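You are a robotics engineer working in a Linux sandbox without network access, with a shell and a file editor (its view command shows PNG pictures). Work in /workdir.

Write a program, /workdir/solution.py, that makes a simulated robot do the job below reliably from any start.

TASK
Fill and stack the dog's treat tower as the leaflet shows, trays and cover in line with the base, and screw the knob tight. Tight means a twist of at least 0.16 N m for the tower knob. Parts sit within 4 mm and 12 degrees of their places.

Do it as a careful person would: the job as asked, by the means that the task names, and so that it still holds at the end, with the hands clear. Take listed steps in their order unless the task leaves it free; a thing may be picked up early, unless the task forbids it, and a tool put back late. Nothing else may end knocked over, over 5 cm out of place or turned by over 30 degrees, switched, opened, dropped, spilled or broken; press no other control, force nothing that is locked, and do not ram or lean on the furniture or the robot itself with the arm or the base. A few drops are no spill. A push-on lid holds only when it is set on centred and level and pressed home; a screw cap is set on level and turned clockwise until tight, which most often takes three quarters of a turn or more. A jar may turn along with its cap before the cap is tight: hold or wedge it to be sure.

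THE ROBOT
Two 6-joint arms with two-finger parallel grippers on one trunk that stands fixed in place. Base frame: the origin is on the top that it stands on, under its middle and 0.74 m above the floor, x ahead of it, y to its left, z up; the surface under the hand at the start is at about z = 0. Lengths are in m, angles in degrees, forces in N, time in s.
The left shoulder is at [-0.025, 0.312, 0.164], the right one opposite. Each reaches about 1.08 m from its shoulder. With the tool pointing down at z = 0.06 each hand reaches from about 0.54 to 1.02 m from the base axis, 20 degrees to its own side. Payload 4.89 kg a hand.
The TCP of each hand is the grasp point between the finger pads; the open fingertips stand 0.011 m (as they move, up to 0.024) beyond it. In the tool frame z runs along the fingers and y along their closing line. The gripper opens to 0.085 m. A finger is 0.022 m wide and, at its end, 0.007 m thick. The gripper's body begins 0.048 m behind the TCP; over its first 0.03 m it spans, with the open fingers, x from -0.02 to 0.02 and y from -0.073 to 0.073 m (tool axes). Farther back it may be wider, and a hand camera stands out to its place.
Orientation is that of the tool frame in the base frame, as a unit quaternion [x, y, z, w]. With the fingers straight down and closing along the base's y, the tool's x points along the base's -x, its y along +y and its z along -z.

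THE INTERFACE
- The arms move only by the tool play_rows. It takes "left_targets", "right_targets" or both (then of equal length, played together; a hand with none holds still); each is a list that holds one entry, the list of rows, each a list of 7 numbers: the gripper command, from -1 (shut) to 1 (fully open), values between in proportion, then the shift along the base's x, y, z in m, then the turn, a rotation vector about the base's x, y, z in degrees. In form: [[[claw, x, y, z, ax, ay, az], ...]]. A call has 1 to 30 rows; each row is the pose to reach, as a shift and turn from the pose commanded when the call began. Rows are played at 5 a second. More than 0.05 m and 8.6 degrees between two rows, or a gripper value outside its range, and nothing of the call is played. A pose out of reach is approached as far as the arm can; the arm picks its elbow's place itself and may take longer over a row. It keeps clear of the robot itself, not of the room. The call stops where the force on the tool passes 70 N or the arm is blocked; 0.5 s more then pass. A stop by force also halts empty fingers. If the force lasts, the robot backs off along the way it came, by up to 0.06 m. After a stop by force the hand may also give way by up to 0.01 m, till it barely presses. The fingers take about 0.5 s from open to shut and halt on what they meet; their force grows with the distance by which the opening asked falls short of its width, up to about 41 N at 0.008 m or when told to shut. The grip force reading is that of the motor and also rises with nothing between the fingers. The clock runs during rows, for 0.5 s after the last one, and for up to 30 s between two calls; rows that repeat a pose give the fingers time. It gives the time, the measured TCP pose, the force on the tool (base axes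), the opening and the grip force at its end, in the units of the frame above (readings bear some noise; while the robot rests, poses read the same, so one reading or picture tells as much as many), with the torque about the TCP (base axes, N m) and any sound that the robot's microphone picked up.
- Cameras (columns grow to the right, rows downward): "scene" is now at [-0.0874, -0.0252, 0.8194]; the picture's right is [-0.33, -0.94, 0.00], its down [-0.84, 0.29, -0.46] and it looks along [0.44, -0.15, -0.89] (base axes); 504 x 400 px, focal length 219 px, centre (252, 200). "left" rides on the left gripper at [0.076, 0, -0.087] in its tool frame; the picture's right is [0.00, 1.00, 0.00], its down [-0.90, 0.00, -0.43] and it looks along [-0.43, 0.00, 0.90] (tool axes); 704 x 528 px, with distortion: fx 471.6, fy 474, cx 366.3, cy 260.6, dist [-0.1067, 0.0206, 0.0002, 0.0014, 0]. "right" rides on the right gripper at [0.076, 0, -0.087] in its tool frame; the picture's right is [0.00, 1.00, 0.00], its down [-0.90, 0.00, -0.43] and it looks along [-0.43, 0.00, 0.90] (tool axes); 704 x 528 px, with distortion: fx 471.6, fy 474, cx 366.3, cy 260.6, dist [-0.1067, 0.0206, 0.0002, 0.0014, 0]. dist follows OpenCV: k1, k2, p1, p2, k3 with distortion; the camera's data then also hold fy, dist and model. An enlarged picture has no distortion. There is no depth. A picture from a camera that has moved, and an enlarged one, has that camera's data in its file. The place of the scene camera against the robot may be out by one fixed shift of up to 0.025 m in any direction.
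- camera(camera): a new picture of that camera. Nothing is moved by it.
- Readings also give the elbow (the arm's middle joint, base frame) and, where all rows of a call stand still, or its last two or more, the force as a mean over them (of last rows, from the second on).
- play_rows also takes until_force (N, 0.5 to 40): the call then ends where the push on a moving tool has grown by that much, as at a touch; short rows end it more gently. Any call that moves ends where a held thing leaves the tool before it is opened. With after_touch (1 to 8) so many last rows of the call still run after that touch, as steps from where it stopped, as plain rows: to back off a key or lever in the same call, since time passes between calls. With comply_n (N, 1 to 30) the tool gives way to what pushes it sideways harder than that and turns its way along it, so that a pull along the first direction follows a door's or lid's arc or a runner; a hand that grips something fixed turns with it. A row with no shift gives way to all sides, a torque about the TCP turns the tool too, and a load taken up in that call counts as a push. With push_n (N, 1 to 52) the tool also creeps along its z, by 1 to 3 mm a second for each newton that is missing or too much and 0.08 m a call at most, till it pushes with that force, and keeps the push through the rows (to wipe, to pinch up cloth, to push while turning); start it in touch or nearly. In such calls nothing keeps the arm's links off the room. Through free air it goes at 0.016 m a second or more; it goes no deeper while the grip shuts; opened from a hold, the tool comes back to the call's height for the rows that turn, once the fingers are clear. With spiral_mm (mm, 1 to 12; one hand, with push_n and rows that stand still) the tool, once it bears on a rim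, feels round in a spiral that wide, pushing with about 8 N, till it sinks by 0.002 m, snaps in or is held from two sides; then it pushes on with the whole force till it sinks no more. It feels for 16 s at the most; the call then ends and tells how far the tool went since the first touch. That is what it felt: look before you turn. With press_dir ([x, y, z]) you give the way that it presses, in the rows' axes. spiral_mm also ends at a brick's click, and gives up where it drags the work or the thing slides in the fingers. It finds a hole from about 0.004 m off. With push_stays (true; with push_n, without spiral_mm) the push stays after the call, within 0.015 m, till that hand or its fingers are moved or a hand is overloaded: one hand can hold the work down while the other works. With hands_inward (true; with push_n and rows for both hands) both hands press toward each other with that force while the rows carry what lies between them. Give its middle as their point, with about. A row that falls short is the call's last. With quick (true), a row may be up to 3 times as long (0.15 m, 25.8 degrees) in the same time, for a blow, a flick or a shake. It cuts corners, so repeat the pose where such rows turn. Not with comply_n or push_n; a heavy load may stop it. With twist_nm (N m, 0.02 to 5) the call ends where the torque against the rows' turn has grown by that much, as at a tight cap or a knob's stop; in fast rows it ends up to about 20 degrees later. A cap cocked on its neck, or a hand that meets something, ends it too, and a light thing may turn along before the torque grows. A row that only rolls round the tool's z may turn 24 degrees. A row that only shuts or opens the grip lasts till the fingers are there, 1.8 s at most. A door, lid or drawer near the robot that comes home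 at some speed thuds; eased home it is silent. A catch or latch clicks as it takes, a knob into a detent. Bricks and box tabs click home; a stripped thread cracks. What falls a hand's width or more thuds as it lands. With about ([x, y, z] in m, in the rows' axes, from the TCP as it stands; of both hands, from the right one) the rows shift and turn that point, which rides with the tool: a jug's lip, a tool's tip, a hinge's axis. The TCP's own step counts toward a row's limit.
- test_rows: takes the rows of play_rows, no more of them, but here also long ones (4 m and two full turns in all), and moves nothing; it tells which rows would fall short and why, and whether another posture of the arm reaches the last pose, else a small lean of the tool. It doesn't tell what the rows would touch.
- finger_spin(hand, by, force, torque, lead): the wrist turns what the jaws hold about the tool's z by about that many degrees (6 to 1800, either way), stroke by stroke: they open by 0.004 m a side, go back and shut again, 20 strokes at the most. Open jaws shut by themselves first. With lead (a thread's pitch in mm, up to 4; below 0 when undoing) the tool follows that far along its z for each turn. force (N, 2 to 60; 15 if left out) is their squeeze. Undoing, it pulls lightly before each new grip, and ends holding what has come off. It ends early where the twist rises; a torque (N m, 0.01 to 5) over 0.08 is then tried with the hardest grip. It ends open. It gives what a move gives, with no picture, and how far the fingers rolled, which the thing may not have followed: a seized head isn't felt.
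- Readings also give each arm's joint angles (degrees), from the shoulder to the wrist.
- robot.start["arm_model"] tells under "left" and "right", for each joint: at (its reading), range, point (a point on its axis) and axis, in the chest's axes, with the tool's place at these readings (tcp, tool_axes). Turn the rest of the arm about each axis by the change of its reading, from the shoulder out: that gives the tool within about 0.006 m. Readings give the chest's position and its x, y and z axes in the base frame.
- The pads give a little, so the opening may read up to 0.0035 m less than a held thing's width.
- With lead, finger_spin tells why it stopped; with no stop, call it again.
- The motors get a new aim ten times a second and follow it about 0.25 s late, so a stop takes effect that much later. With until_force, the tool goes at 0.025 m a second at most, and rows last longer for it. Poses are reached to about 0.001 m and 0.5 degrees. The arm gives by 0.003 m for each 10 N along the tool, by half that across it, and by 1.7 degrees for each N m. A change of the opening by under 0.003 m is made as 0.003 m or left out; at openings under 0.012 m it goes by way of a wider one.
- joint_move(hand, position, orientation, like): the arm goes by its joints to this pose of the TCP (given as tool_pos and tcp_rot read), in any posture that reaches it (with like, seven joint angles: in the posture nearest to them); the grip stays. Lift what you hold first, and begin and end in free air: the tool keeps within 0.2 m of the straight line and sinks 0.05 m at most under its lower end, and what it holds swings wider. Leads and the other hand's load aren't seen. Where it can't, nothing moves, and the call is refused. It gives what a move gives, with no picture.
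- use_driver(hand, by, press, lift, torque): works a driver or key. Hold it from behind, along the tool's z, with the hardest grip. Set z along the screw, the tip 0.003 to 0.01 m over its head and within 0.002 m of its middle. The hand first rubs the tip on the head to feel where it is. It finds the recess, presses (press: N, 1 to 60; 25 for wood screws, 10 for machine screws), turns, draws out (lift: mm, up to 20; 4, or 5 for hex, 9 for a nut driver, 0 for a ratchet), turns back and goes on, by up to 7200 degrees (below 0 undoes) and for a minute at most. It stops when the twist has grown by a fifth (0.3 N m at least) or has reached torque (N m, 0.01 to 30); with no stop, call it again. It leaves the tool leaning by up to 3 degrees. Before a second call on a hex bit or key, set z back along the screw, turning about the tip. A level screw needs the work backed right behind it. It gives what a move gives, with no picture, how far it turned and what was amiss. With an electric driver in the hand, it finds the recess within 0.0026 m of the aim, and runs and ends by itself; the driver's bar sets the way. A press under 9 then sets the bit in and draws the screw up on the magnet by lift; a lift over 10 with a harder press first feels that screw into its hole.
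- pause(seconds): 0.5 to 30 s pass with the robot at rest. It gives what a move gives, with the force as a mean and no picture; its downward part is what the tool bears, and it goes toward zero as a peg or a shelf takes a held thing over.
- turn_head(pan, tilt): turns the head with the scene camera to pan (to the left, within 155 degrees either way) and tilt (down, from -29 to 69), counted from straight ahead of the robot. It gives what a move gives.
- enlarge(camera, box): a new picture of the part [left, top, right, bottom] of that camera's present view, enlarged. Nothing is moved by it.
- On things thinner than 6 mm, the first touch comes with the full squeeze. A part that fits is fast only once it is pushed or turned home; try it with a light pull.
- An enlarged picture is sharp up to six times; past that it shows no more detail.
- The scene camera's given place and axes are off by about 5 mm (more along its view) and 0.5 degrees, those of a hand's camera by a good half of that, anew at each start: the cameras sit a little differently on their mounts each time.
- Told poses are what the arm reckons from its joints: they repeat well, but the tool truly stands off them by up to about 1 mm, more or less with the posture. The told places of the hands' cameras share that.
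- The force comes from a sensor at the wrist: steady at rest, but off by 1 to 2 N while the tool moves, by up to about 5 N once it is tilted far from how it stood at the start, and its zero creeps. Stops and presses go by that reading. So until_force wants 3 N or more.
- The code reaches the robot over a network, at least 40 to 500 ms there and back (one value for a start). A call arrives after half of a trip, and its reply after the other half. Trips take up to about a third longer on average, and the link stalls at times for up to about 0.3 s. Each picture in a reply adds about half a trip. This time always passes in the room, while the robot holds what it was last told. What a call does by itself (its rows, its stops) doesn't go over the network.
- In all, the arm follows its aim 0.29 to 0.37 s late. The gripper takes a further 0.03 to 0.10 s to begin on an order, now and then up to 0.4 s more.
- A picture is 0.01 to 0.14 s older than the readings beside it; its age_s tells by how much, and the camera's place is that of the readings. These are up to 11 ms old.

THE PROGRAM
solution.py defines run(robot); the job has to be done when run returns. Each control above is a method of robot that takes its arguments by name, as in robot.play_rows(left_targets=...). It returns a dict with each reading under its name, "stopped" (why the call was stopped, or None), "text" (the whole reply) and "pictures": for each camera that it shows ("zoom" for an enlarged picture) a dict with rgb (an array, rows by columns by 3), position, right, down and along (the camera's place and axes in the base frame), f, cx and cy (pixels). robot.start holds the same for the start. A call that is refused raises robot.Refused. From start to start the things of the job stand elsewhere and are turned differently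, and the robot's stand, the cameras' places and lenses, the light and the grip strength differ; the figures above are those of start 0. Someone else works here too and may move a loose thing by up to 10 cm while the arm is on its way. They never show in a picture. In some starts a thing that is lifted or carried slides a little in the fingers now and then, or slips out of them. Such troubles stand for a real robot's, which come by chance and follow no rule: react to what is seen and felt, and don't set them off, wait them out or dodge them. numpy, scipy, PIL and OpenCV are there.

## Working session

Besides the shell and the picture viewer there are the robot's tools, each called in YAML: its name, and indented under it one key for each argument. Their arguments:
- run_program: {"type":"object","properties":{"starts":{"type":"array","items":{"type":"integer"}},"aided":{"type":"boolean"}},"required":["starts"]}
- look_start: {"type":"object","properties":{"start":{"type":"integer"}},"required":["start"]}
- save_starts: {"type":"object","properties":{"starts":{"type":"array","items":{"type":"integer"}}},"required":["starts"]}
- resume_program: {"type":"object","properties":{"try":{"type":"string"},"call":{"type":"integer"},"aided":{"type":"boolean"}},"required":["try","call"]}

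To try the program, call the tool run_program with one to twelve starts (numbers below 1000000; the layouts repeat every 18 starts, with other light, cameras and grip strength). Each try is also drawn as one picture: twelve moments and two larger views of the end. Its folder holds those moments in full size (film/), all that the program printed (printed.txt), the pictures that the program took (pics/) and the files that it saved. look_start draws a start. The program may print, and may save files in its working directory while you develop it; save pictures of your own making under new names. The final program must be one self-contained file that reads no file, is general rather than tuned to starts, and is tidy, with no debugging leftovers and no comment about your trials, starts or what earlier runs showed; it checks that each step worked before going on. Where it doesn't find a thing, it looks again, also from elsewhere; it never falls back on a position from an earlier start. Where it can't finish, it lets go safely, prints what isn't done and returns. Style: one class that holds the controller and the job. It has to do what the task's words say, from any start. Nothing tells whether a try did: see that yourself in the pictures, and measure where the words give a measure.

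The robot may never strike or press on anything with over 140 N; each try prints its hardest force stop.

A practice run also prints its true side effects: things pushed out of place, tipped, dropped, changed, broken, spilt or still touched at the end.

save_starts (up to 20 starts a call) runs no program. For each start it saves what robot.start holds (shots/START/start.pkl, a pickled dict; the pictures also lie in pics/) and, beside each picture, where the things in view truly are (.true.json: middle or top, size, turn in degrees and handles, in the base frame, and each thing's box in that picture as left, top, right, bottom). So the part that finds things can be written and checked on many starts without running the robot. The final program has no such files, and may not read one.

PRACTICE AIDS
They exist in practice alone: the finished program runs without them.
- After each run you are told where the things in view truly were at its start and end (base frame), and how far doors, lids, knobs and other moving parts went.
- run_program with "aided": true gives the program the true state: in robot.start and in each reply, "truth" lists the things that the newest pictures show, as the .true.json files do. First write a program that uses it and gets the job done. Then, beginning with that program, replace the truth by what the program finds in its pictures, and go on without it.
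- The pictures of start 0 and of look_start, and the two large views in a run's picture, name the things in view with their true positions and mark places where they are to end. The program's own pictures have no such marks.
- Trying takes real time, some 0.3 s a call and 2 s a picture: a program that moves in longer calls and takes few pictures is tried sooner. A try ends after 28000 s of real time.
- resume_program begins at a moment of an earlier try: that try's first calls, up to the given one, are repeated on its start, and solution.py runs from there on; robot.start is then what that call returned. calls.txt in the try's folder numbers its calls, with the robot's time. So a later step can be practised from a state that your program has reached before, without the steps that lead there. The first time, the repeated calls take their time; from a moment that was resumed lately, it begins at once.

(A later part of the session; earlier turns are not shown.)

```bash
cat /tmp/bash_jobs.1000/994ffe2ff65f/stdout | tr -s ' ' | sed 's/\[ /[/g; s/\. / /g; s/\.\]/]/g' | cut -c1-150; cat /tmp/bash_jobs.1000/994ffe2ff65f/stderr
```

```text
0 beige t0 z12 17s | t0 s0.94 sh1.00 3 e[-1 -0 0] t1 ; t35 s0.67 sh1.00 3 e[-2 -1 -1] t6 || u0 s0.37 sh0.95 3 e[41 111 47] t1
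2 beige t0 z24 17s | t0 s0.93 sh0.99 3 e[1 -1 1] t1 ; u0 s0.48 sh0.81 3 e[1 -1 0] t1 || u0 s0.59 sh1.00 3 e[-59 23 -19] t9
4 brown t180 z0 17s | t0 s0.91 sh1.00 3 e[-1 -0 -0] t2 ; t35 s0.91 sh1.00 3 e[-1 -0 -0] t2 || u0 s0.43 sh0.87 3 e[154 -29 60] t3
6 brown t31 z28 17s | t35 s0.71 sh0.70 3 e[0 -1 2] t35 ; t0 s0.51 sh0.68 3 e[1 1 -5] t10 || u0 s0.64 sh0.98 3 e[-85 18 -33] t8
7 red t90 z0 17s | u0 s0.75 sh0.99 3 e[-1 0 -2] t4 ; t0 s0.44 sh0.97 3 e[-1 -0 0] t2 || u0 s0.49 sh0.91 2 e[-151 -189 17] t12
8 beige t0 z0 23s | t0 s0.86 sh1.00 3 e[-0 2 0] t1 ; t35 s0.82 sh1.00 3 e[-0 2 0] t2 || t0 s0.90 sh0.67 3 e[-59 35 -0] t2
9 beige t0 z70 23s | t0 s0.87 sh1.00 3 e[-1 1 1] t1 ; u0 s0.42 sh0.89 3 e[-1 1 -0] t2 || u0 s0.49 sh0.76 3 e[37 15 -16] t4
12 green t0 z0 23s | t0 s0.90 sh1.00 3 e[-1 3 0] t1 ; t35 s0.69 sh1.00 3 e[-1 2 2] t9 || 
13 red t90 z0 23s | u0 s0.71 sh1.00 3 e[-3 3 -1] t1 ; t0 s0.56 sh1.00 3 e[-2 3 -0] t4 || t35 s0.32 sh0.87 2 e[-85 -42 66] t43
14 red t90 z0 23s | u0 s0.65 sh0.97 3 e[-2 1 -3] t4 ; t35 s0.31 sh1.00 3 e[-1 -6 -5] t33 || t0 s0.84 sh0.67 3 e[171 -105 -4] t3
15 brown t0 z23 23s | t0 s0.88 sh1.00 3 e[-3 2 -0] t1 ; t35 s0.69 sh1.00 3 e[-3 2 0] t3 || u0 s0.53 sh0.86 3 e[51 -133 -9] t18
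16 beige t0 z93 28s | t0 s0.85 sh1.00 3 e[-0 -0 0] t1 ; u0 s0.47 sh0.81 3 e[1 -0 -2] t8 || u0 s0.44 sh0.79 2 e[30 33 -2] t7
17 beige t0 z24 29s | t0 s0.86 sh0.95 3 e[-1 1 1] t0 ; t35 s0.47 sh0.97 3 e[-0 1 5] t16 || u0 s0.62 sh1.00 2 e[-54 28 53] t1
18 brown t90 z0 29s | u0 s0.61 sh1.00 3 e[-3 1 -1] t4 ; t0 s0.46 sh1.00 3 e[-0 1 -1] t7 || u0 s0.56 sh1.00 3 e[-71 -8 18] t12
20 green t0 z0 29s | t0 s0.87 sh1.00 3 e[-1 1 -0] t1 ; t35 s0.53 sh1.00 3 e[-1 2 4] t13 || 
24 beige t180 z0 18s | t35 s0.94 sh0.90 3 e[0 1 0] t0 ; t0 s0.93 sh0.91 3 e[0 1 -0] t1 || u0 s0.37 sh1.00 2 e[-114 -38 53] t9
25 beige t0 z12 18s | t0 s0.92 sh1.00 3 e[-0 1 0] t1 ; t35 s0.91 sh1.00 3 e[-0 1 -0] t0 || u0 s0.36 sh1.00 3 e[73 -112 44] t2
27 green t90 z24 18s | u0 s0.73 sh0.95 3 e[-1 1 -2] t5 ; t0 s0.44 sh0.87 3 e[-0 1 -0] t1 || u0 s0.59 sh0.60 3 e[-28 -48 -18] t4
28 brown t180 z0 18s | t0 s0.88 sh1.00 3 e[-1 0 -0] t1 ; t35 s0.62 sh1.00 3 e[-0 0 -1] t11 || u0 s0.51 sh1.00 2 e[-81 -32 5] t4
32 green t0 z0 24s | t0 s0.93 sh1.00 3 e[0 -1 -0] t1 ; t35 s0.72 sh1.00 3 e[0 0 1] t7 || u0 s0.55 sh1.00 3 e[117 -15 1] t12
33 beige t90 z48 23s | u0 s0.47 sh0.87 3 e[-3 -18 -9] t9 ; t0 s0.36 sh0.46 1 e[-3 -20 -10] t5 || u0 s0.58 sh0.99 2 e[41 10 -7] t21
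36 red t0 z0 24s | t0 s0.88 sh0.89 3 e[0 -1 -1] t2 ; t35 s0.52 sh0.93 3 e[-3 0 -2] t18 || u0 s0.34 sh0.97 2 e[-67 -106 7] t4
40 green t0 z24 30s | t0 s0.83 sh0.71 3 e[1 1 0] t1 ; t35 s0.51 sh0.78 3 e[2 1 5] t20 || 
43 brown t40 z73 29s | t35 s0.65 sh0.71 3 e[1 0 1] t40 ; t0 s0.43 sh0.84 3 e[1 -0 1] t1 || u0 s0.33 sh0.91 2 e[-10 -28 -8] t11
44 red t0 z0 28s | t0 s0.88 sh0.77 3 e[1 1 1] t1 ; t35 s0.41 sh0.76 3 e[1 -0 3] t27 || 
45 brown t0 z23 29s | t0 s0.88 sh1.00 3 e[0 1 1] t1 ; t35 s0.49 sh1.00 3 e[1 4 -4] t17 || u0 s0.35 sh1.00 2 e[41 -79 -23] t22
46 beige t40 z27 17s | t35 s0.51 sh0.76 3 e[1 1 2] t40 ; t0 s0.43 sh0.74 3 e[1 3 -4] t17 || u0 s0.41 sh0.89 3 e[-74 -5 -30] t8
47 beige t0 z24 17s | t35 s0.90 sh0.79 3 e[-0 1 0] t1 ; t0 s0.89 sh0.82 3 e[-0 0 0] t1 || u0 s0.49 sh0.99 3 e[116 -8 -8] t1
48 red t0 z0 17s | t35 s0.91 sh1.00 3 e[-2 1 0] t2 ; t0 s0.90 sh1.00 3 e[-2 1 0] t1 || u0 s0.41 sh0.83 2 e[124 112 59] t8
50 brown t34 z0 17s | t35 s0.66 sh1.00 3 e[-2 1 0] t34 ; t0 s0.46 sh0.93 3 e[-2 -0 -2] t3 || u0 s0.37 sh0.97 2 e[-110 -75 20] t9
51 brown t34 z0 17s | t35 s0.74 sh1.00 3 e[-2 1 0] t33 ; t0 s0.40 sh0.93 3 e[-2 1 -2] t5 || u0 s0.39 sh1.00 2 e[43 15 47] t3
52 green t0 z12 17s | t0 s0.92 sh1.00 3 e[-2 1 0] t1 ; t35 s0.71 sh1.00 3 e[-2 1 1] t8 || u0 s0.39 sh0.98 3 e[66 -104 22] t17
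55 beige t0 z12 23s | t0 s0.86 sh1.00 3 e[1 0 0] t0 ; t35 s0.49 sh1.00 3 e[2 -0 6] t21 || u0 s0.57 sh0.74 3 e[95 -29 0] t22
56 brown t0 z0 24s | t0 s0.86 sh1.00 3 e[1 -0 0] t2 ; t35 s0.70 sh1.00 3 e[1 -0 1] t8 || u0 s0.72 sh1.00 3 e[77 108 25] t5
57 red t90 z51 24s | u0 s0.60 sh0.87 3 e[1 0 -1] t3 ; t0 s0.46 sh0.80 3 e[2 0 -1] t5 || u0 s0.63 sh0.79 3 e[39 47 -49] t2
58 red t169 z16 23s | t0 s0.88 sh1.00 3 e[1 0 1] t11 ; t35 s0.54 sh1.00 3 e[2 0 -1] t17 || u0 s0.40 sh0.98 2 e[117 1 46] t1
59 green t0 z28 24s | t0 s0.89 sh1.00 3 e[1 1 0] t1 ; t35 s0.59 sh1.00 3 e[-0 2 -2] t8 || 
60 green t30 z-1 24s | t35 s0.82 sh1.00 3 e[0 0 1] t30 ; t0 s0.67 sh1.00 2 e[-17 -9 -11] t1 || 
61 brown t40 z49 24s | t35 s0.71 sh0.76 3 e[1 1 1] t37 || t0 s0.68 sh1.00 3 e[-98 -23 -63] t0
62 green t0 z12 28s | t0 s0.92 sh1.00 3 e[0 -0 0] t1 ; t35 s0.57 sh1.00 3 e[-2 3 -5] t20 || 
64 brown t0 z93 28s | t0 s0.85 sh1.00 3 e[-0 1 0] t1 ; u0 s0.47 sh0.78 3 e[-0 0 -1] t2 || u0 s0.63 sh0.89 3 e[25 82 -15] t12
65 beige t90 z0 29s | u0 s0.85 sh0.88 3 e[-1 0 0] t3 ; t0 s0.43 sh0.89 3 e[-0 0 1] t2 || u0 s0.34 sh1.00 3 e[-39 -59 48] t3
66 brown t17 z-1 29s | t0 s0.79 sh1.00 3 e[1 1 1] t16 ; t35 s0.54 sh1.00 3 e[1 2 -0] t21 || t35 s0.39 sh1.00 3 e[33 72 -5] t37
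68 red t0 z0 28s | t0 s0.92 sh0.98 3 e[-0 0 -0] t1 ; t35 s0.67 sh1.00 3 e[1 1 1] t10 || 
69 red t0 z24 29s | t0 s0.73 sh0.75 3 e[-1 0 -0] t1 ; t35 s0.39 sh0.73 3 e[-1 -0 1] t25 || t0 s0.80 sh0.99 3 e[-57 4 69] t2
71 beige t90 z0 18s | u0 s0.69 sh1.00 3 e[-1 -1 -1] t4 ; t0 s0.43 sh1.00 3 e[-1 -1 -0] t2 || 
72 green t48 z0 17s | t35 s0.52 sh0.91 3 e[-4 1 -6] t27 ; t0 s0.41 sh0.93 3 e[-2 -0 -2] t15 || t0 s0.32 sh0.87 2 e[88 94 -1] t6
73 red t90 z0 18s | u0 s0.69 sh1.00 3 e[-1 -1 -1] t3 ; t0 s0.50 sh1.00 3 e[-1 -1 -1] t2 || u0 s0.38 sh1.00 2 e[-86 25 21] t7
74 red t32 z0 18s | t35 s0.88 sh1.00 3 e[-1 -1 0] t32 ; t0 s0.47 sh1.00 3 e[-2 -0 -11] t6 || t0 s0.70 sh1.00 3 e[2 -23 -11] t1
75 brown t90 z24 17s | u0 s0.66 sh0.95 3 e[-0 -2 -1] t10 ; u0 s0.48 sh0.90 1 e[16 -13 3] t6 || u0 s0.52 sh0.96 2 e[100 -49 -20] t3
76 green t41 z0 17s | t35 s0.79 sh1.00 3 e[-1 -1 1] t42 ; t0 s0.41 sh0.94 3 e[-2 -1 -1] t9 || 
77 brown t0 z23 18s | t0 s0.90 sh1.00 3 e[-0 -1 1] t1 ; t35 s0.59 sh1.00 3 e[-2 -0 -2] t11 || u0 s0.52 sh0.47 3 e[68 -99 -22] t2

real	9m59.294s
user	19m23.958s
sys	0m1.113s
```

```bash
cd /workdir && ls && wc -l src/*.py && cat src/0_head.py src/1_arm.py
```

```text
__pycache__
build.sh
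by.py
c1.py
c2.py
c3.py
cal1.py
cal2.py
cal3.py
col1.py
col2.py
colours.pkl
d1.py
d2.py
dd.py
devlib.py
e.py
ed.py
exp1.py
exp2.py
exp3.py
f1.py
f2.py
geo.py
h1.py
h2.py
h3.py
harness.py
k1.py
k2.py
k3.py
lg.sh
list_truth.py
m1.py
mont.py
p1.py
p2.py
p3.py
p4.py
p5.py
pics
pm.py
ps.py
q.py
q1.py
r1.py
r2.py
resume.txt
runs
rv.py
s1.py
s2.py
s3.py
sh1.py
shots
sl.py
solution.py
src
src_021
src_023
src_028
src_029
start0
t1.py
t2.py
t3.py
t4.py
tl.py
tower.py
truth.py
vt.py
  147 src/0_head.py
  200 src/1_arm.py
  100 src/2_move.py
  233 src/3_see.py
  200 src/4_find.py
  316 src/5_handle.py
  145 src/6_job.py
 1341 total
"""Fills and stacks the dog's treat tower as its leaflet shows, and screws the knob tight.

Poses are 4 x 4 matrices in the robot's base frame. A part's frame lies in the middle of its
underside, with x along its length.
"""
from itertools import product
from types import SimpleNamespace

import cv2
import numpy as np
from scipy.optimize import least_squares
from scipy.sparse.csgraph import dijkstra
from scipy.spatial.transform import Rotation

# The leaflet's steps: each tray with the colour of its two treats, then cover, washer and knob.
LAYERS = (("blue", "beige"), ("yellow", "red"), ("purple", "green"), ("teal", "brown"))

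# Length, width and height of the parts.
SIZE = {
    "base": (0.240, 0.120, 0.024),
    "tray": (0.204, 0.058, 0.023),
    "cover": (0.204, 0.058, 0.012),
    "treat": (0.046, 0.024, 0.016),
    "upright treat": (0.046, 0.016, 0.024),
    "washer": (0.038, 0.038, 0.010),
    "knob": (0.042, 0.042, 0.028),
    "leaflet": (0.420, 0.185, 0.265),
}
SYMMETRY = {"base": 180, "tray": 180, "cover": 180, "treat": 180, "upright treat": 180, "washer": 1, "knob": 45}
COLOURS = {
    ("base", "grey"): (85, 84, 81), ("cover", "orange"): (207, 111, 42),
    ("tray", "blue"): (60, 100, 162), ("tray", "yellow"): (212, 184, 52),
    ("tray", "purple"): (107, 69, 135), ("tray", "teal"): (50, 155, 138),
    ("treat", "beige"): (182, 143, 78), ("treat", "red"): (134, 50, 31),
    ("treat", "green"): (98, 112, 41), ("treat", "brown"): (78, 46, 24),
    ("washer", "white"): (215, 209, 199), ("knob", "red"): (175, 46, 33),
}
# The ways to grip a part: the fingertips' height over its underside, its width there, the hand's shift along the pads,
# its turn and its greatest lean. A treat is taken by a pair of lobes, since its waist would wedge on the pads.
GRIPS = {
    "tray": [(0.006, 0.045, shift, 0, 48) for shift in (0, -0.054, 0.054)],
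    "cover": [(0.002, 0.045, shift, 0, 48) for shift in (0, -0.054, 0.054)],
    "treat": [(0.007, 0.024, shift, 0, 48) for shift in (-0.014, 0.014)],
    "washer": [(0.002, 0.038, 0, 0, 48)],
    "knob": [(0.007, 0.042, 0, 0, 0)],
}
# Further ways that do for moving a part aside: a tray from pocket to pocket, a treat from end to end.
SPARE_GRIPS = {
    "tray": [(0.011, 0.062, 0, 90, 32)],
    "treat": [(0.007, 0.046, 0, turn, 48) for turn in (50, 70, 90, 110, 130)]
             + [(0.007, 0.046, shift, 90, 48) for shift in (-0.006, 0.006)],
    "knob": [(0.007, 0.042, 0, 0, 48)],
}
POST_TOP, POST_SHOULDER = 0.153, 0.138
POCKET_X, POCKET_DEPTH = 0.058, 0.019
DROP_SHIFT = 0.0016  # A treat that is let go tips, and lands this much nearer to the end that was held.
THREAD_PITCH_MM, KNOB_TWIST = 2.0, 26
TIGHT, KNOB_STOP = 0.25, 0.38  # Torques in N m: the least that counts as tight, and where twisting ends.

# The robot: the side on which each arm's links are set off, the links' lengths and the hand.
SIDE = {"left": -1, "right": 1}
SHOULDER_Z, UPPER_ARM, FOREARM = 0.164, 0.425, 0.392
WRIST_ASIDE, WRIST_LINK, HAND_LENGTH = 0.134, 0.100, 0.242
FULL_OPENING = 0.085
FINGERTIP = ((0.0, 0.0125, 0.029, 0.042, 0.055, 0.068, 0.085), (0.0237, 0.0242, 0.0236, 0.0223, 0.0199, 0.0167, 0.011))
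DOWN = np.diag([-1.0, 1.0, -1.0, 1.0])

# How far a part may be off a guess, along and about its own axes (m and radians).
LYING = (0.01, 0.01, 0.0001, 0.0005, 0.0005, 0.2)
ROUGH = (0.01, 0.01, 0.015, 0.005, 0.005, 0.2)
IN_HAND = (0.0018, 0.001, 0.004, 0.005, 0.1, 0.04)
FALLEN = (0.01, 0.01, 0.01, 0.2, 0.2, 0.2)
ON_POST = (0.002, 0.002, 0.004, 0.005, 0.005, 0.2)
SWELL = 0.0004  # By how much an outline may look wider or narrower than it is.
GOOD_FIT, FAIR_FIT = 0.58, 0.42  # The share of an outline that has to match: anywhere, and where a part is expected.
TRIES = 6


class TreatTower:
    """The robot's controller and the job."""

    class Trouble(Exception):
        """A step did not work."""

    def __init__(self, robot):
        self.robot = robot
        self.state = robot.start
        self.random = np.random.default_rng(0)
        self.foot = {hand: np.array([*robot.start["arm_model"][hand]["point"][0][:2], 0.0]) for hand in SIDE}
        self.opening = dict.fromkeys(SIDE, FULL_OPENING)
        self.mount = {hand: np.eye(4) for hand in SIDE}
        self.wrist_error = {hand: np.zeros(2) for hand in SIDE}
        self.rest = {hand: self.tool(hand) for hand in SIDE}
        self.scene_shift = np.zeros(3)
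        self.hand = "right"
        self.held = None
        self.loose = []
        self.absent = []
        self.todo = self.steps()
        self.base = None
        self.leaflet = None
        self.height = SIZE["base"][2]
        self.table = np.array([[-np.inf, -np.inf], [np.inf, np.inf]])
        self.outlines = {kind: self.outline(kind) for kind in SYMMETRY}

    # ---------------------------------------------------------------- poses

    @staticmethod
    def pose(x=0.0, y=0.0, z=0.0, yaw=0.0, pitch=0.0):
        """A shift, followed by turns in degrees about z and then about the turned y."""
        pose = np.eye(4)
        pose[:3, :3] = Rotation.from_euler("ZY", [yaw, pitch], degrees=True).as_matrix()
        pose[:3, 3] = x, y, z
        return pose

    @staticmethod
    def nudge(step):
        """The pose of a shift and a rotation vector, given as six numbers."""
        pose = np.eye(4)
        pose[:3, :3] = cv2.Rodrigues(np.array(step[3:6], float))[0]
        pose[:3, 3] = step[:3]
        return pose

    @staticmethod
    def apply(pose, points):
        return np.asarray(points) @ np.swapaxes(pose[..., :3, :3], -1, -2) + pose[..., None, :3, 3]

    @staticmethod
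    def yaw(pose):
        return float(np.degrees(np.arctan2(pose[1, 0], pose[0, 0])))

    @staticmethod
    def wrap(angle, period=360.0):
        return (angle + period / 2) % period - period / 2

    @staticmethod
    def apart(a, b):
        """The level distance between two poses."""
        return float(np.linalg.norm(a[:2, 3] - b[:2, 3]))

    def raised(self, pose, by):
        return self.pose(z=by) @ pose

    def level(self, pose, z=0.0):
        """The pose that lies level at a height, straight under or over the given one."""
        return self.pose(*pose[:2, 3], z, self.yaw(pose))

    # ---------------------------------------------------------------- the arms and the room

    def joints(self, hand, tools):
        """The arm's posture, elbow up, for each of the tool poses."""
        side, up = SIDE[hand], np.array([0.0, 0.0, 1.0])
        shoulder = self.foot[hand] + SHOULDER_Z * up
        wrist = tools[:, :3, 3] - HAND_LENGTH * tools[:, :3, 2] - shoulder
        radius = np.hypot(wrist[:, 0], wrist[:, 1])
        heading = np.arctan2(wrist[:, 1], wrist[:, 0]) - side * np.arcsin(np.minimum(WRIST_ASIDE / radius, 1))
        ahead = np.stack([np.cos(heading), np.sin(heading), 0 * heading], 1)
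        aside = side * np.cross(up, ahead)
        link = side * np.cross(tools[:, :3, 2], aside)
        link /= np.linalg.norm(link, axis=1, keepdims=True)
        forearm_end = wrist - WRIST_LINK * link - WRIST_ASIDE * aside
        along, height = np.sum(forearm_end * ahead, 1), forearm_end[:, 2]
        bend = np.arccos(np.clip((along**2 + height**2 - UPPER_ARM**2 - FOREARM**2) / (2 * UPPER_ARM * FOREARM), -1, 1))
        lift = np.arctan2(along, height) - np.arctan2(FOREARM * np.sin(bend), UPPER_ARM + FOREARM * np.cos(bend))
        elbow = UPPER_ARM * (np.sin(lift)[:, None] * ahead + np.cos(lift)[:, None] * up)
        roll = np.degrees(np.arctan2(np.sum(link * tools[:, :3, 1], 1), -np.sum(link * tools[:, :3, 0], 1)))
        valid = (radius > WRIST_ASIDE + 0.02) & (np.abs(roll) < 164) & (np.abs(np.degrees(bend) - 88) < 72)
        return SimpleNamespace(shoulder=shoulder + 0 * elbow, elbow=shoulder + elbow, wrist=shoulder + forearm_end,
                               aside=aside, link=link, heading=np.degrees(heading), roll=roll, valid=valid)

    def bent(self, hand, tools, angles):
        """Where tool poses go if the wrist's first two joints stand off by small angles."""
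        arm = self.joints(hand, tools)
        wrist = arm.wrist + WRIST_ASIDE * arm.aside
        turn = Rotation.from_rotvec(angles[0] * arm.aside + angles[1] * arm.link)
        moves = np.tile(np.eye(4), (len(tools), 1, 1))
        moves[:, :3, :3], moves[:, :3, 3] = turn.as_matrix(), wrist - turn.apply(wrist)
        return moves @ tools

    def arm_spheres(self, hand, arm):
        """Spheres (x, y, z, radius) round the arm's links: those near the trunk, and the outer ones."""
        def chain(start, end, count, radius):
            centres = np.linspace(start, end, count, axis=1)
            return np.concatenate([centres, np.full((*centres.shape[:2], 1), radius)], 2)

        foot, aside = self.foot[hand] + 0 * arm.shoulder, arm.aside
        inner = (chain(foot + [0, 0, 0.01], foot + [0, 0, 0.075], 3, 0.08),
                 chain(foot + [0, 0, 0.1], arm.shoulder + [0, 0, 0.02], 4, 0.064),
                 chain(arm.shoulder + 0.05 * aside, arm.shoulder + 0.16 * aside, 4, 0.068),
                 chain(arm.shoulder + 0.138 * aside, arm.elbow + 0.138 * aside, 10, 0.056))
        outer = (chain(arm.elbow + 0.16 * aside, arm.elbow + 0.01 * aside, 4, 0.068),
                 chain(arm.elbow + 0.007 * aside, arm.wrist + 0.007 * aside, 9, 0.048),
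                 chain(arm.wrist - 0.02 * aside, arm.wrist + 0.07 * aside, 3, 0.047),
                 chain(arm.wrist + WRIST_ASIDE * aside - 0.025 * arm.link,
                       arm.wrist + WRIST_ASIDE * aside + WRIST_LINK * arm.link, 4, 0.047))
        return np.concatenate(inner, 1), np.concatenate(outer, 1)

    def hand_spheres(self, opening, load=None):
        """Spheres round the wrist, the hand's camera and plug, the fingers and the load, in the tool frame."""
        tip, half = np.interp(opening, *FINGERTIP), opening / 2
        spheres = [(0, 0, z, 0.042) for z in (-0.27, -0.21, -0.18, -0.15, -0.12)]
        spheres += [(0, 0, -0.075, 0.028), (0.082, 0, -0.095, 0.021), (0.052, 0, -0.112, 0.014),
                    (-0.043, 0, -0.088, 0.019), (-0.043, 0, -0.103, 0.019)]
        for side in (-1, 1):
            spheres += [(0, side * 0.049, -0.07, 0.022), (0, side * (half + 0.014), tip - 0.054, 0.019),
                        (0, side * (half + 0.005), tip - 0.028, 0.013)]
            spheres += [(x, side * (half + 0.004), tip - 0.007, 0.007) for x in (-0.006, 0.006)]
        if load is not None:
            length, width, height = SIZE[load.kind]
            radius = height / 2
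            xs = np.linspace(radius - length / 2, length / 2 - radius, int(length / 0.025) + 1)
            centres = [(x, side * (width / 2 - radius), radius) for x in xs for side in (-1, 1)]
            spheres += [(*centre, radius) for centre in self.apply(load.pose, centres)]
        return np.array(spheres, float)

    def box(self, frame, length, width, bottom, top):
        """A box that stands on a frame's origin, as its middle's pose and its half size."""
        return frame @ self.pose(z=(bottom + top) / 2), np.array([length, width, top - bottom]) / 2

    @staticmethod
    def outside(points, box):
        """How far each point is from a box."""
        middle, half = box
        return np.linalg.norm(np.maximum(np.abs((points - middle[:3, 3]) @ middle[:3, :3]) - half, 0), axis=1)

    def part_box(self, kind, pose):
        return self.box(pose, *SIZE[kind][:2], 0, SIZE[kind][2])

    def tower_boxes(self):
        if self.base is None:
            return []
        return [self.part_box("base", self.base), self.box(self.base, *SIZE["tray"][:2], 0, self.height),
                self.box(self.base, 0.020, 0.020, 0, POST_SHOULDER), self.box(self.base, 0.012, 0.012, 0, POST_TOP)]

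    def fixed_boxes(self):
        """The head with its mast, and the leaflet with its prop."""
        boxes = [self.box(self.pose(), 0.092, 0.092, 0, 0.06), self.box(self.pose(x=-0.012), 0.17, 0.058, 0.06, 0.11),
                 self.box(self.pose(x=0.015, pitch=-13), 0.058, 0.058, 0, 0.8), self.box(self.pose(x=-0.15), 0.2, 0.18, 0.69, 0.96)]
        if self.leaflet is not None:
            width, depth, height = SIZE["leaflet"]
            card = self.leaflet @ self.pose(yaw=90, pitch=np.degrees(np.arctan2(depth, height))) @ self.pose(x=0.08)
            boxes += [self.box(card, 0.18, width + 0.03, 0, np.hypot(depth, height) + 0.02)]
        return boxes

    def clearance(self, hand, tools, opening, load=None, boxes=(), floor=-np.inf):
        """The least room that the arm, its hand and the load have over these tool poses; negative if out of reach.

        Besides the robot, the walls and the leaflet, it counts the given boxes and a level floor."""
        arm = self.joints(hand, tools)
        if not arm.valid.all():
            return -1.0

        def gap(a, b):
            squares = (np.sum(a[..., :3] ** 2, -1)[..., None] + np.sum(b[..., :3] ** 2, -1)[..., None, :]
                       - 2 * a[..., :3] @ np.swapaxes(b[..., :3], -1, -2))
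            return (np.sqrt(np.abs(squares)) - a[..., 3, None] - b[..., None, :, 3]).min()

        def whole(name, posture, poses, spheres):
            radii = np.broadcast_to(spheres[:, 3:], (len(poses), len(spheres), 1))
            return (*self.arm_spheres(name, posture), np.concatenate([self.apply(poses, spheres[:, :3]), radii], 2))

        inner, outer, tool = whole(hand, arm, tools, self.hand_spheres(opening, load))
        other = self.other(hand)
        rest = self.rest[other][None]
        neighbour = np.concatenate(whole(other, self.joints(other, rest), rest, self.hand_spheres(FULL_OPENING)), 1)
        moving = np.concatenate([inner[:, 7:], outer, tool], 1).reshape(-1, 4)
        gaps = [gap(moving, neighbour[0]) - 0.024, gap(np.concatenate([outer[:, -4:], tool], 1), inner) - 0.014,
                gap(tool[:, 3:], outer[:, 4:13]), (moving[:, 2] - moving[:, 3]).min() - floor,
                (tool[:, :11, 2] - tool[:, :11, 3]).min(), (tool[:, 15, 2] - tool[:, 15, 3]).min(),
                self.table[1, 0] - (moving[:, 0] + moving[:, 3]).max(),
                (moving[:, 1] - moving[:, 3]).min() - self.table[0, 1] + 0.17]
        gaps += [(self.outside(moving[:, :3], box) - moving[:, 3]).min() for box in (*self.fixed_boxes(), *boxes)]
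        self.gaps = np.array(gaps)
        return float(min(gaps))

    def to_polar(self, hand, tool):
        """A tool pose as bearing and distance from the arm's foot, height, yaw against the bearing, and lean."""
        x, y, z = tool[:3, 3] - self.foot[hand]
        bearing = np.degrees(np.arctan2(y, x)) + 90 * -SIDE[hand]
        bearing = self.wrap(bearing) + 90 * SIDE[hand]
        axis = np.cross(DOWN[:3, 2], tool[:3, 2])
        lean = axis / np.sinc(np.arccos(np.clip(-tool[2, 2], -1, 1)) / np.pi)
        yaw = self.yaw(self.nudge([0, 0, 0, *-lean]) @ tool @ DOWN)
        arm = self.joints(hand, tool[None])
        expected = self.wrap(arm.heading[0] - bearing) - arm.roll[0]
        turn = expected + self.wrap(yaw - bearing - expected)
        return np.array([bearing, np.hypot(x, y), z, turn, *np.degrees(self.pose(yaw=-yaw)[:2, :3] @ lean)])

    def from_polar(self, hand, polar):
        bearing, radius, z, turn = polar[:, :4].T
        lean = Rotation.from_rotvec(np.c_[polar[:, 4:], 0 * z], degrees=True)
        tools = np.tile(np.eye(4), (len(polar), 1, 1))
        tools[:, :3, :3] = (Rotation.from_rotvec(np.outer(bearing + turn, [0, 0, 1]), degrees=True) * lean).as_matrix()
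        tools[:, :3, 3] = self.foot[hand] + np.c_[radius * np.cos(np.radians(bearing)), radius * np.sin(np.radians(bearing)), z]
        return tools @ DOWN

    @staticmethod
    def polar_length(a, b):
        """The length of a move in metres, where turning counts as the way that takes as long."""
        bearing, radius, z, turn, *lean = np.moveaxis(b - a, -1, 0)
        arc = np.radians(bearing) * np.maximum(a[..., 1], b[..., 1])
        return np.linalg.norm([arc, radius, z, 0.005 * (bearing + turn), *np.multiply(0.005, lean)], axis=0)

    def route(self, hand, start, goal, opening, load=None):
        """The corners, in polar form, of a clear way between two tool poses; None if there is none."""
        def room(tools):
            return self.clearance(hand, tools, opening, load, self.tower_boxes(), floor=0.022)

        def clear(i, j):
            if (i, j) not in checked:
                checked[i, j] = room(self.from_polar(hand, np.linspace(stops[i], stops[j], int(costs[i, j] / 0.015) + 1)))
            return checked[i, j] >= min(wanted, rooms[i] - 0.001, rooms[j] - 0.001)

        first, last = self.to_polar(hand, start), self.to_polar(hand, goal)
        stops, rooms, checked = [first, last], [room(start[None]), room(goal[None])], {}
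        if min(rooms) < -0.5:
            return None
        low, top = sorted((first[2], last[2]))
        for spread, wanted in ((0, 0.014), (1, 0.014), (1, 0.014), (0.5, 0.008), (1, 0.008), (2, 0.008)):
            vias = np.array([np.r_[end[0], end[1] + out, z, end[3:]] for end in (first, last)
                             for out in (0, -0.08, 0.08) for z in (end[2] + 0.01, end[2] + 0.05, top, top + 0.1)])
            if spread:
                vias = first + self.random.uniform(-0.3, 1.3, (60, 6)).clip(0, 1) * (last - first)
                vias += self.random.normal(size=(60, 6)) * spread * [12, 0.07, 0, 25, 0, 0]
                vias[:, 2] = self.random.uniform(low, top + 0.1 * spread, 60)
            for via, tool in zip(vias, self.from_polar(hand, vias)):
                if room(tool[None]) > 0.015:
                    stops, rooms = stops + [via], rooms + [0.015]
            costs = self.polar_length(np.array(stops)[:, None], np.array(stops)) + 0.04
            while (before := dijkstra(costs, indices=1, return_predecessors=True)[1])[0] >= 0:
                way = [0]
                while way[-1] != 1:
                    way.append(before[way[-1]])
                blocked = next((leg for leg in zip(way, way[1:]) if not clear(*leg)), None)
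                if blocked is None:
                    return [stops[index] for index in way]
                costs[blocked] = costs[blocked[::-1]] = 0
        return None

    def park_pose(self, hand):
        """High over the arm's foot, where the arm is out of the other's way and hides little of the table."""
        return self.from_polar(hand, np.array([[SIDE[hand] * 124.0, 0.22, 0.70, SIDE[hand] * -40.0, 0, 0]]))[0]

    @staticmethod
    def other(hand):
        return "left" if hand == "right" else "right"
```

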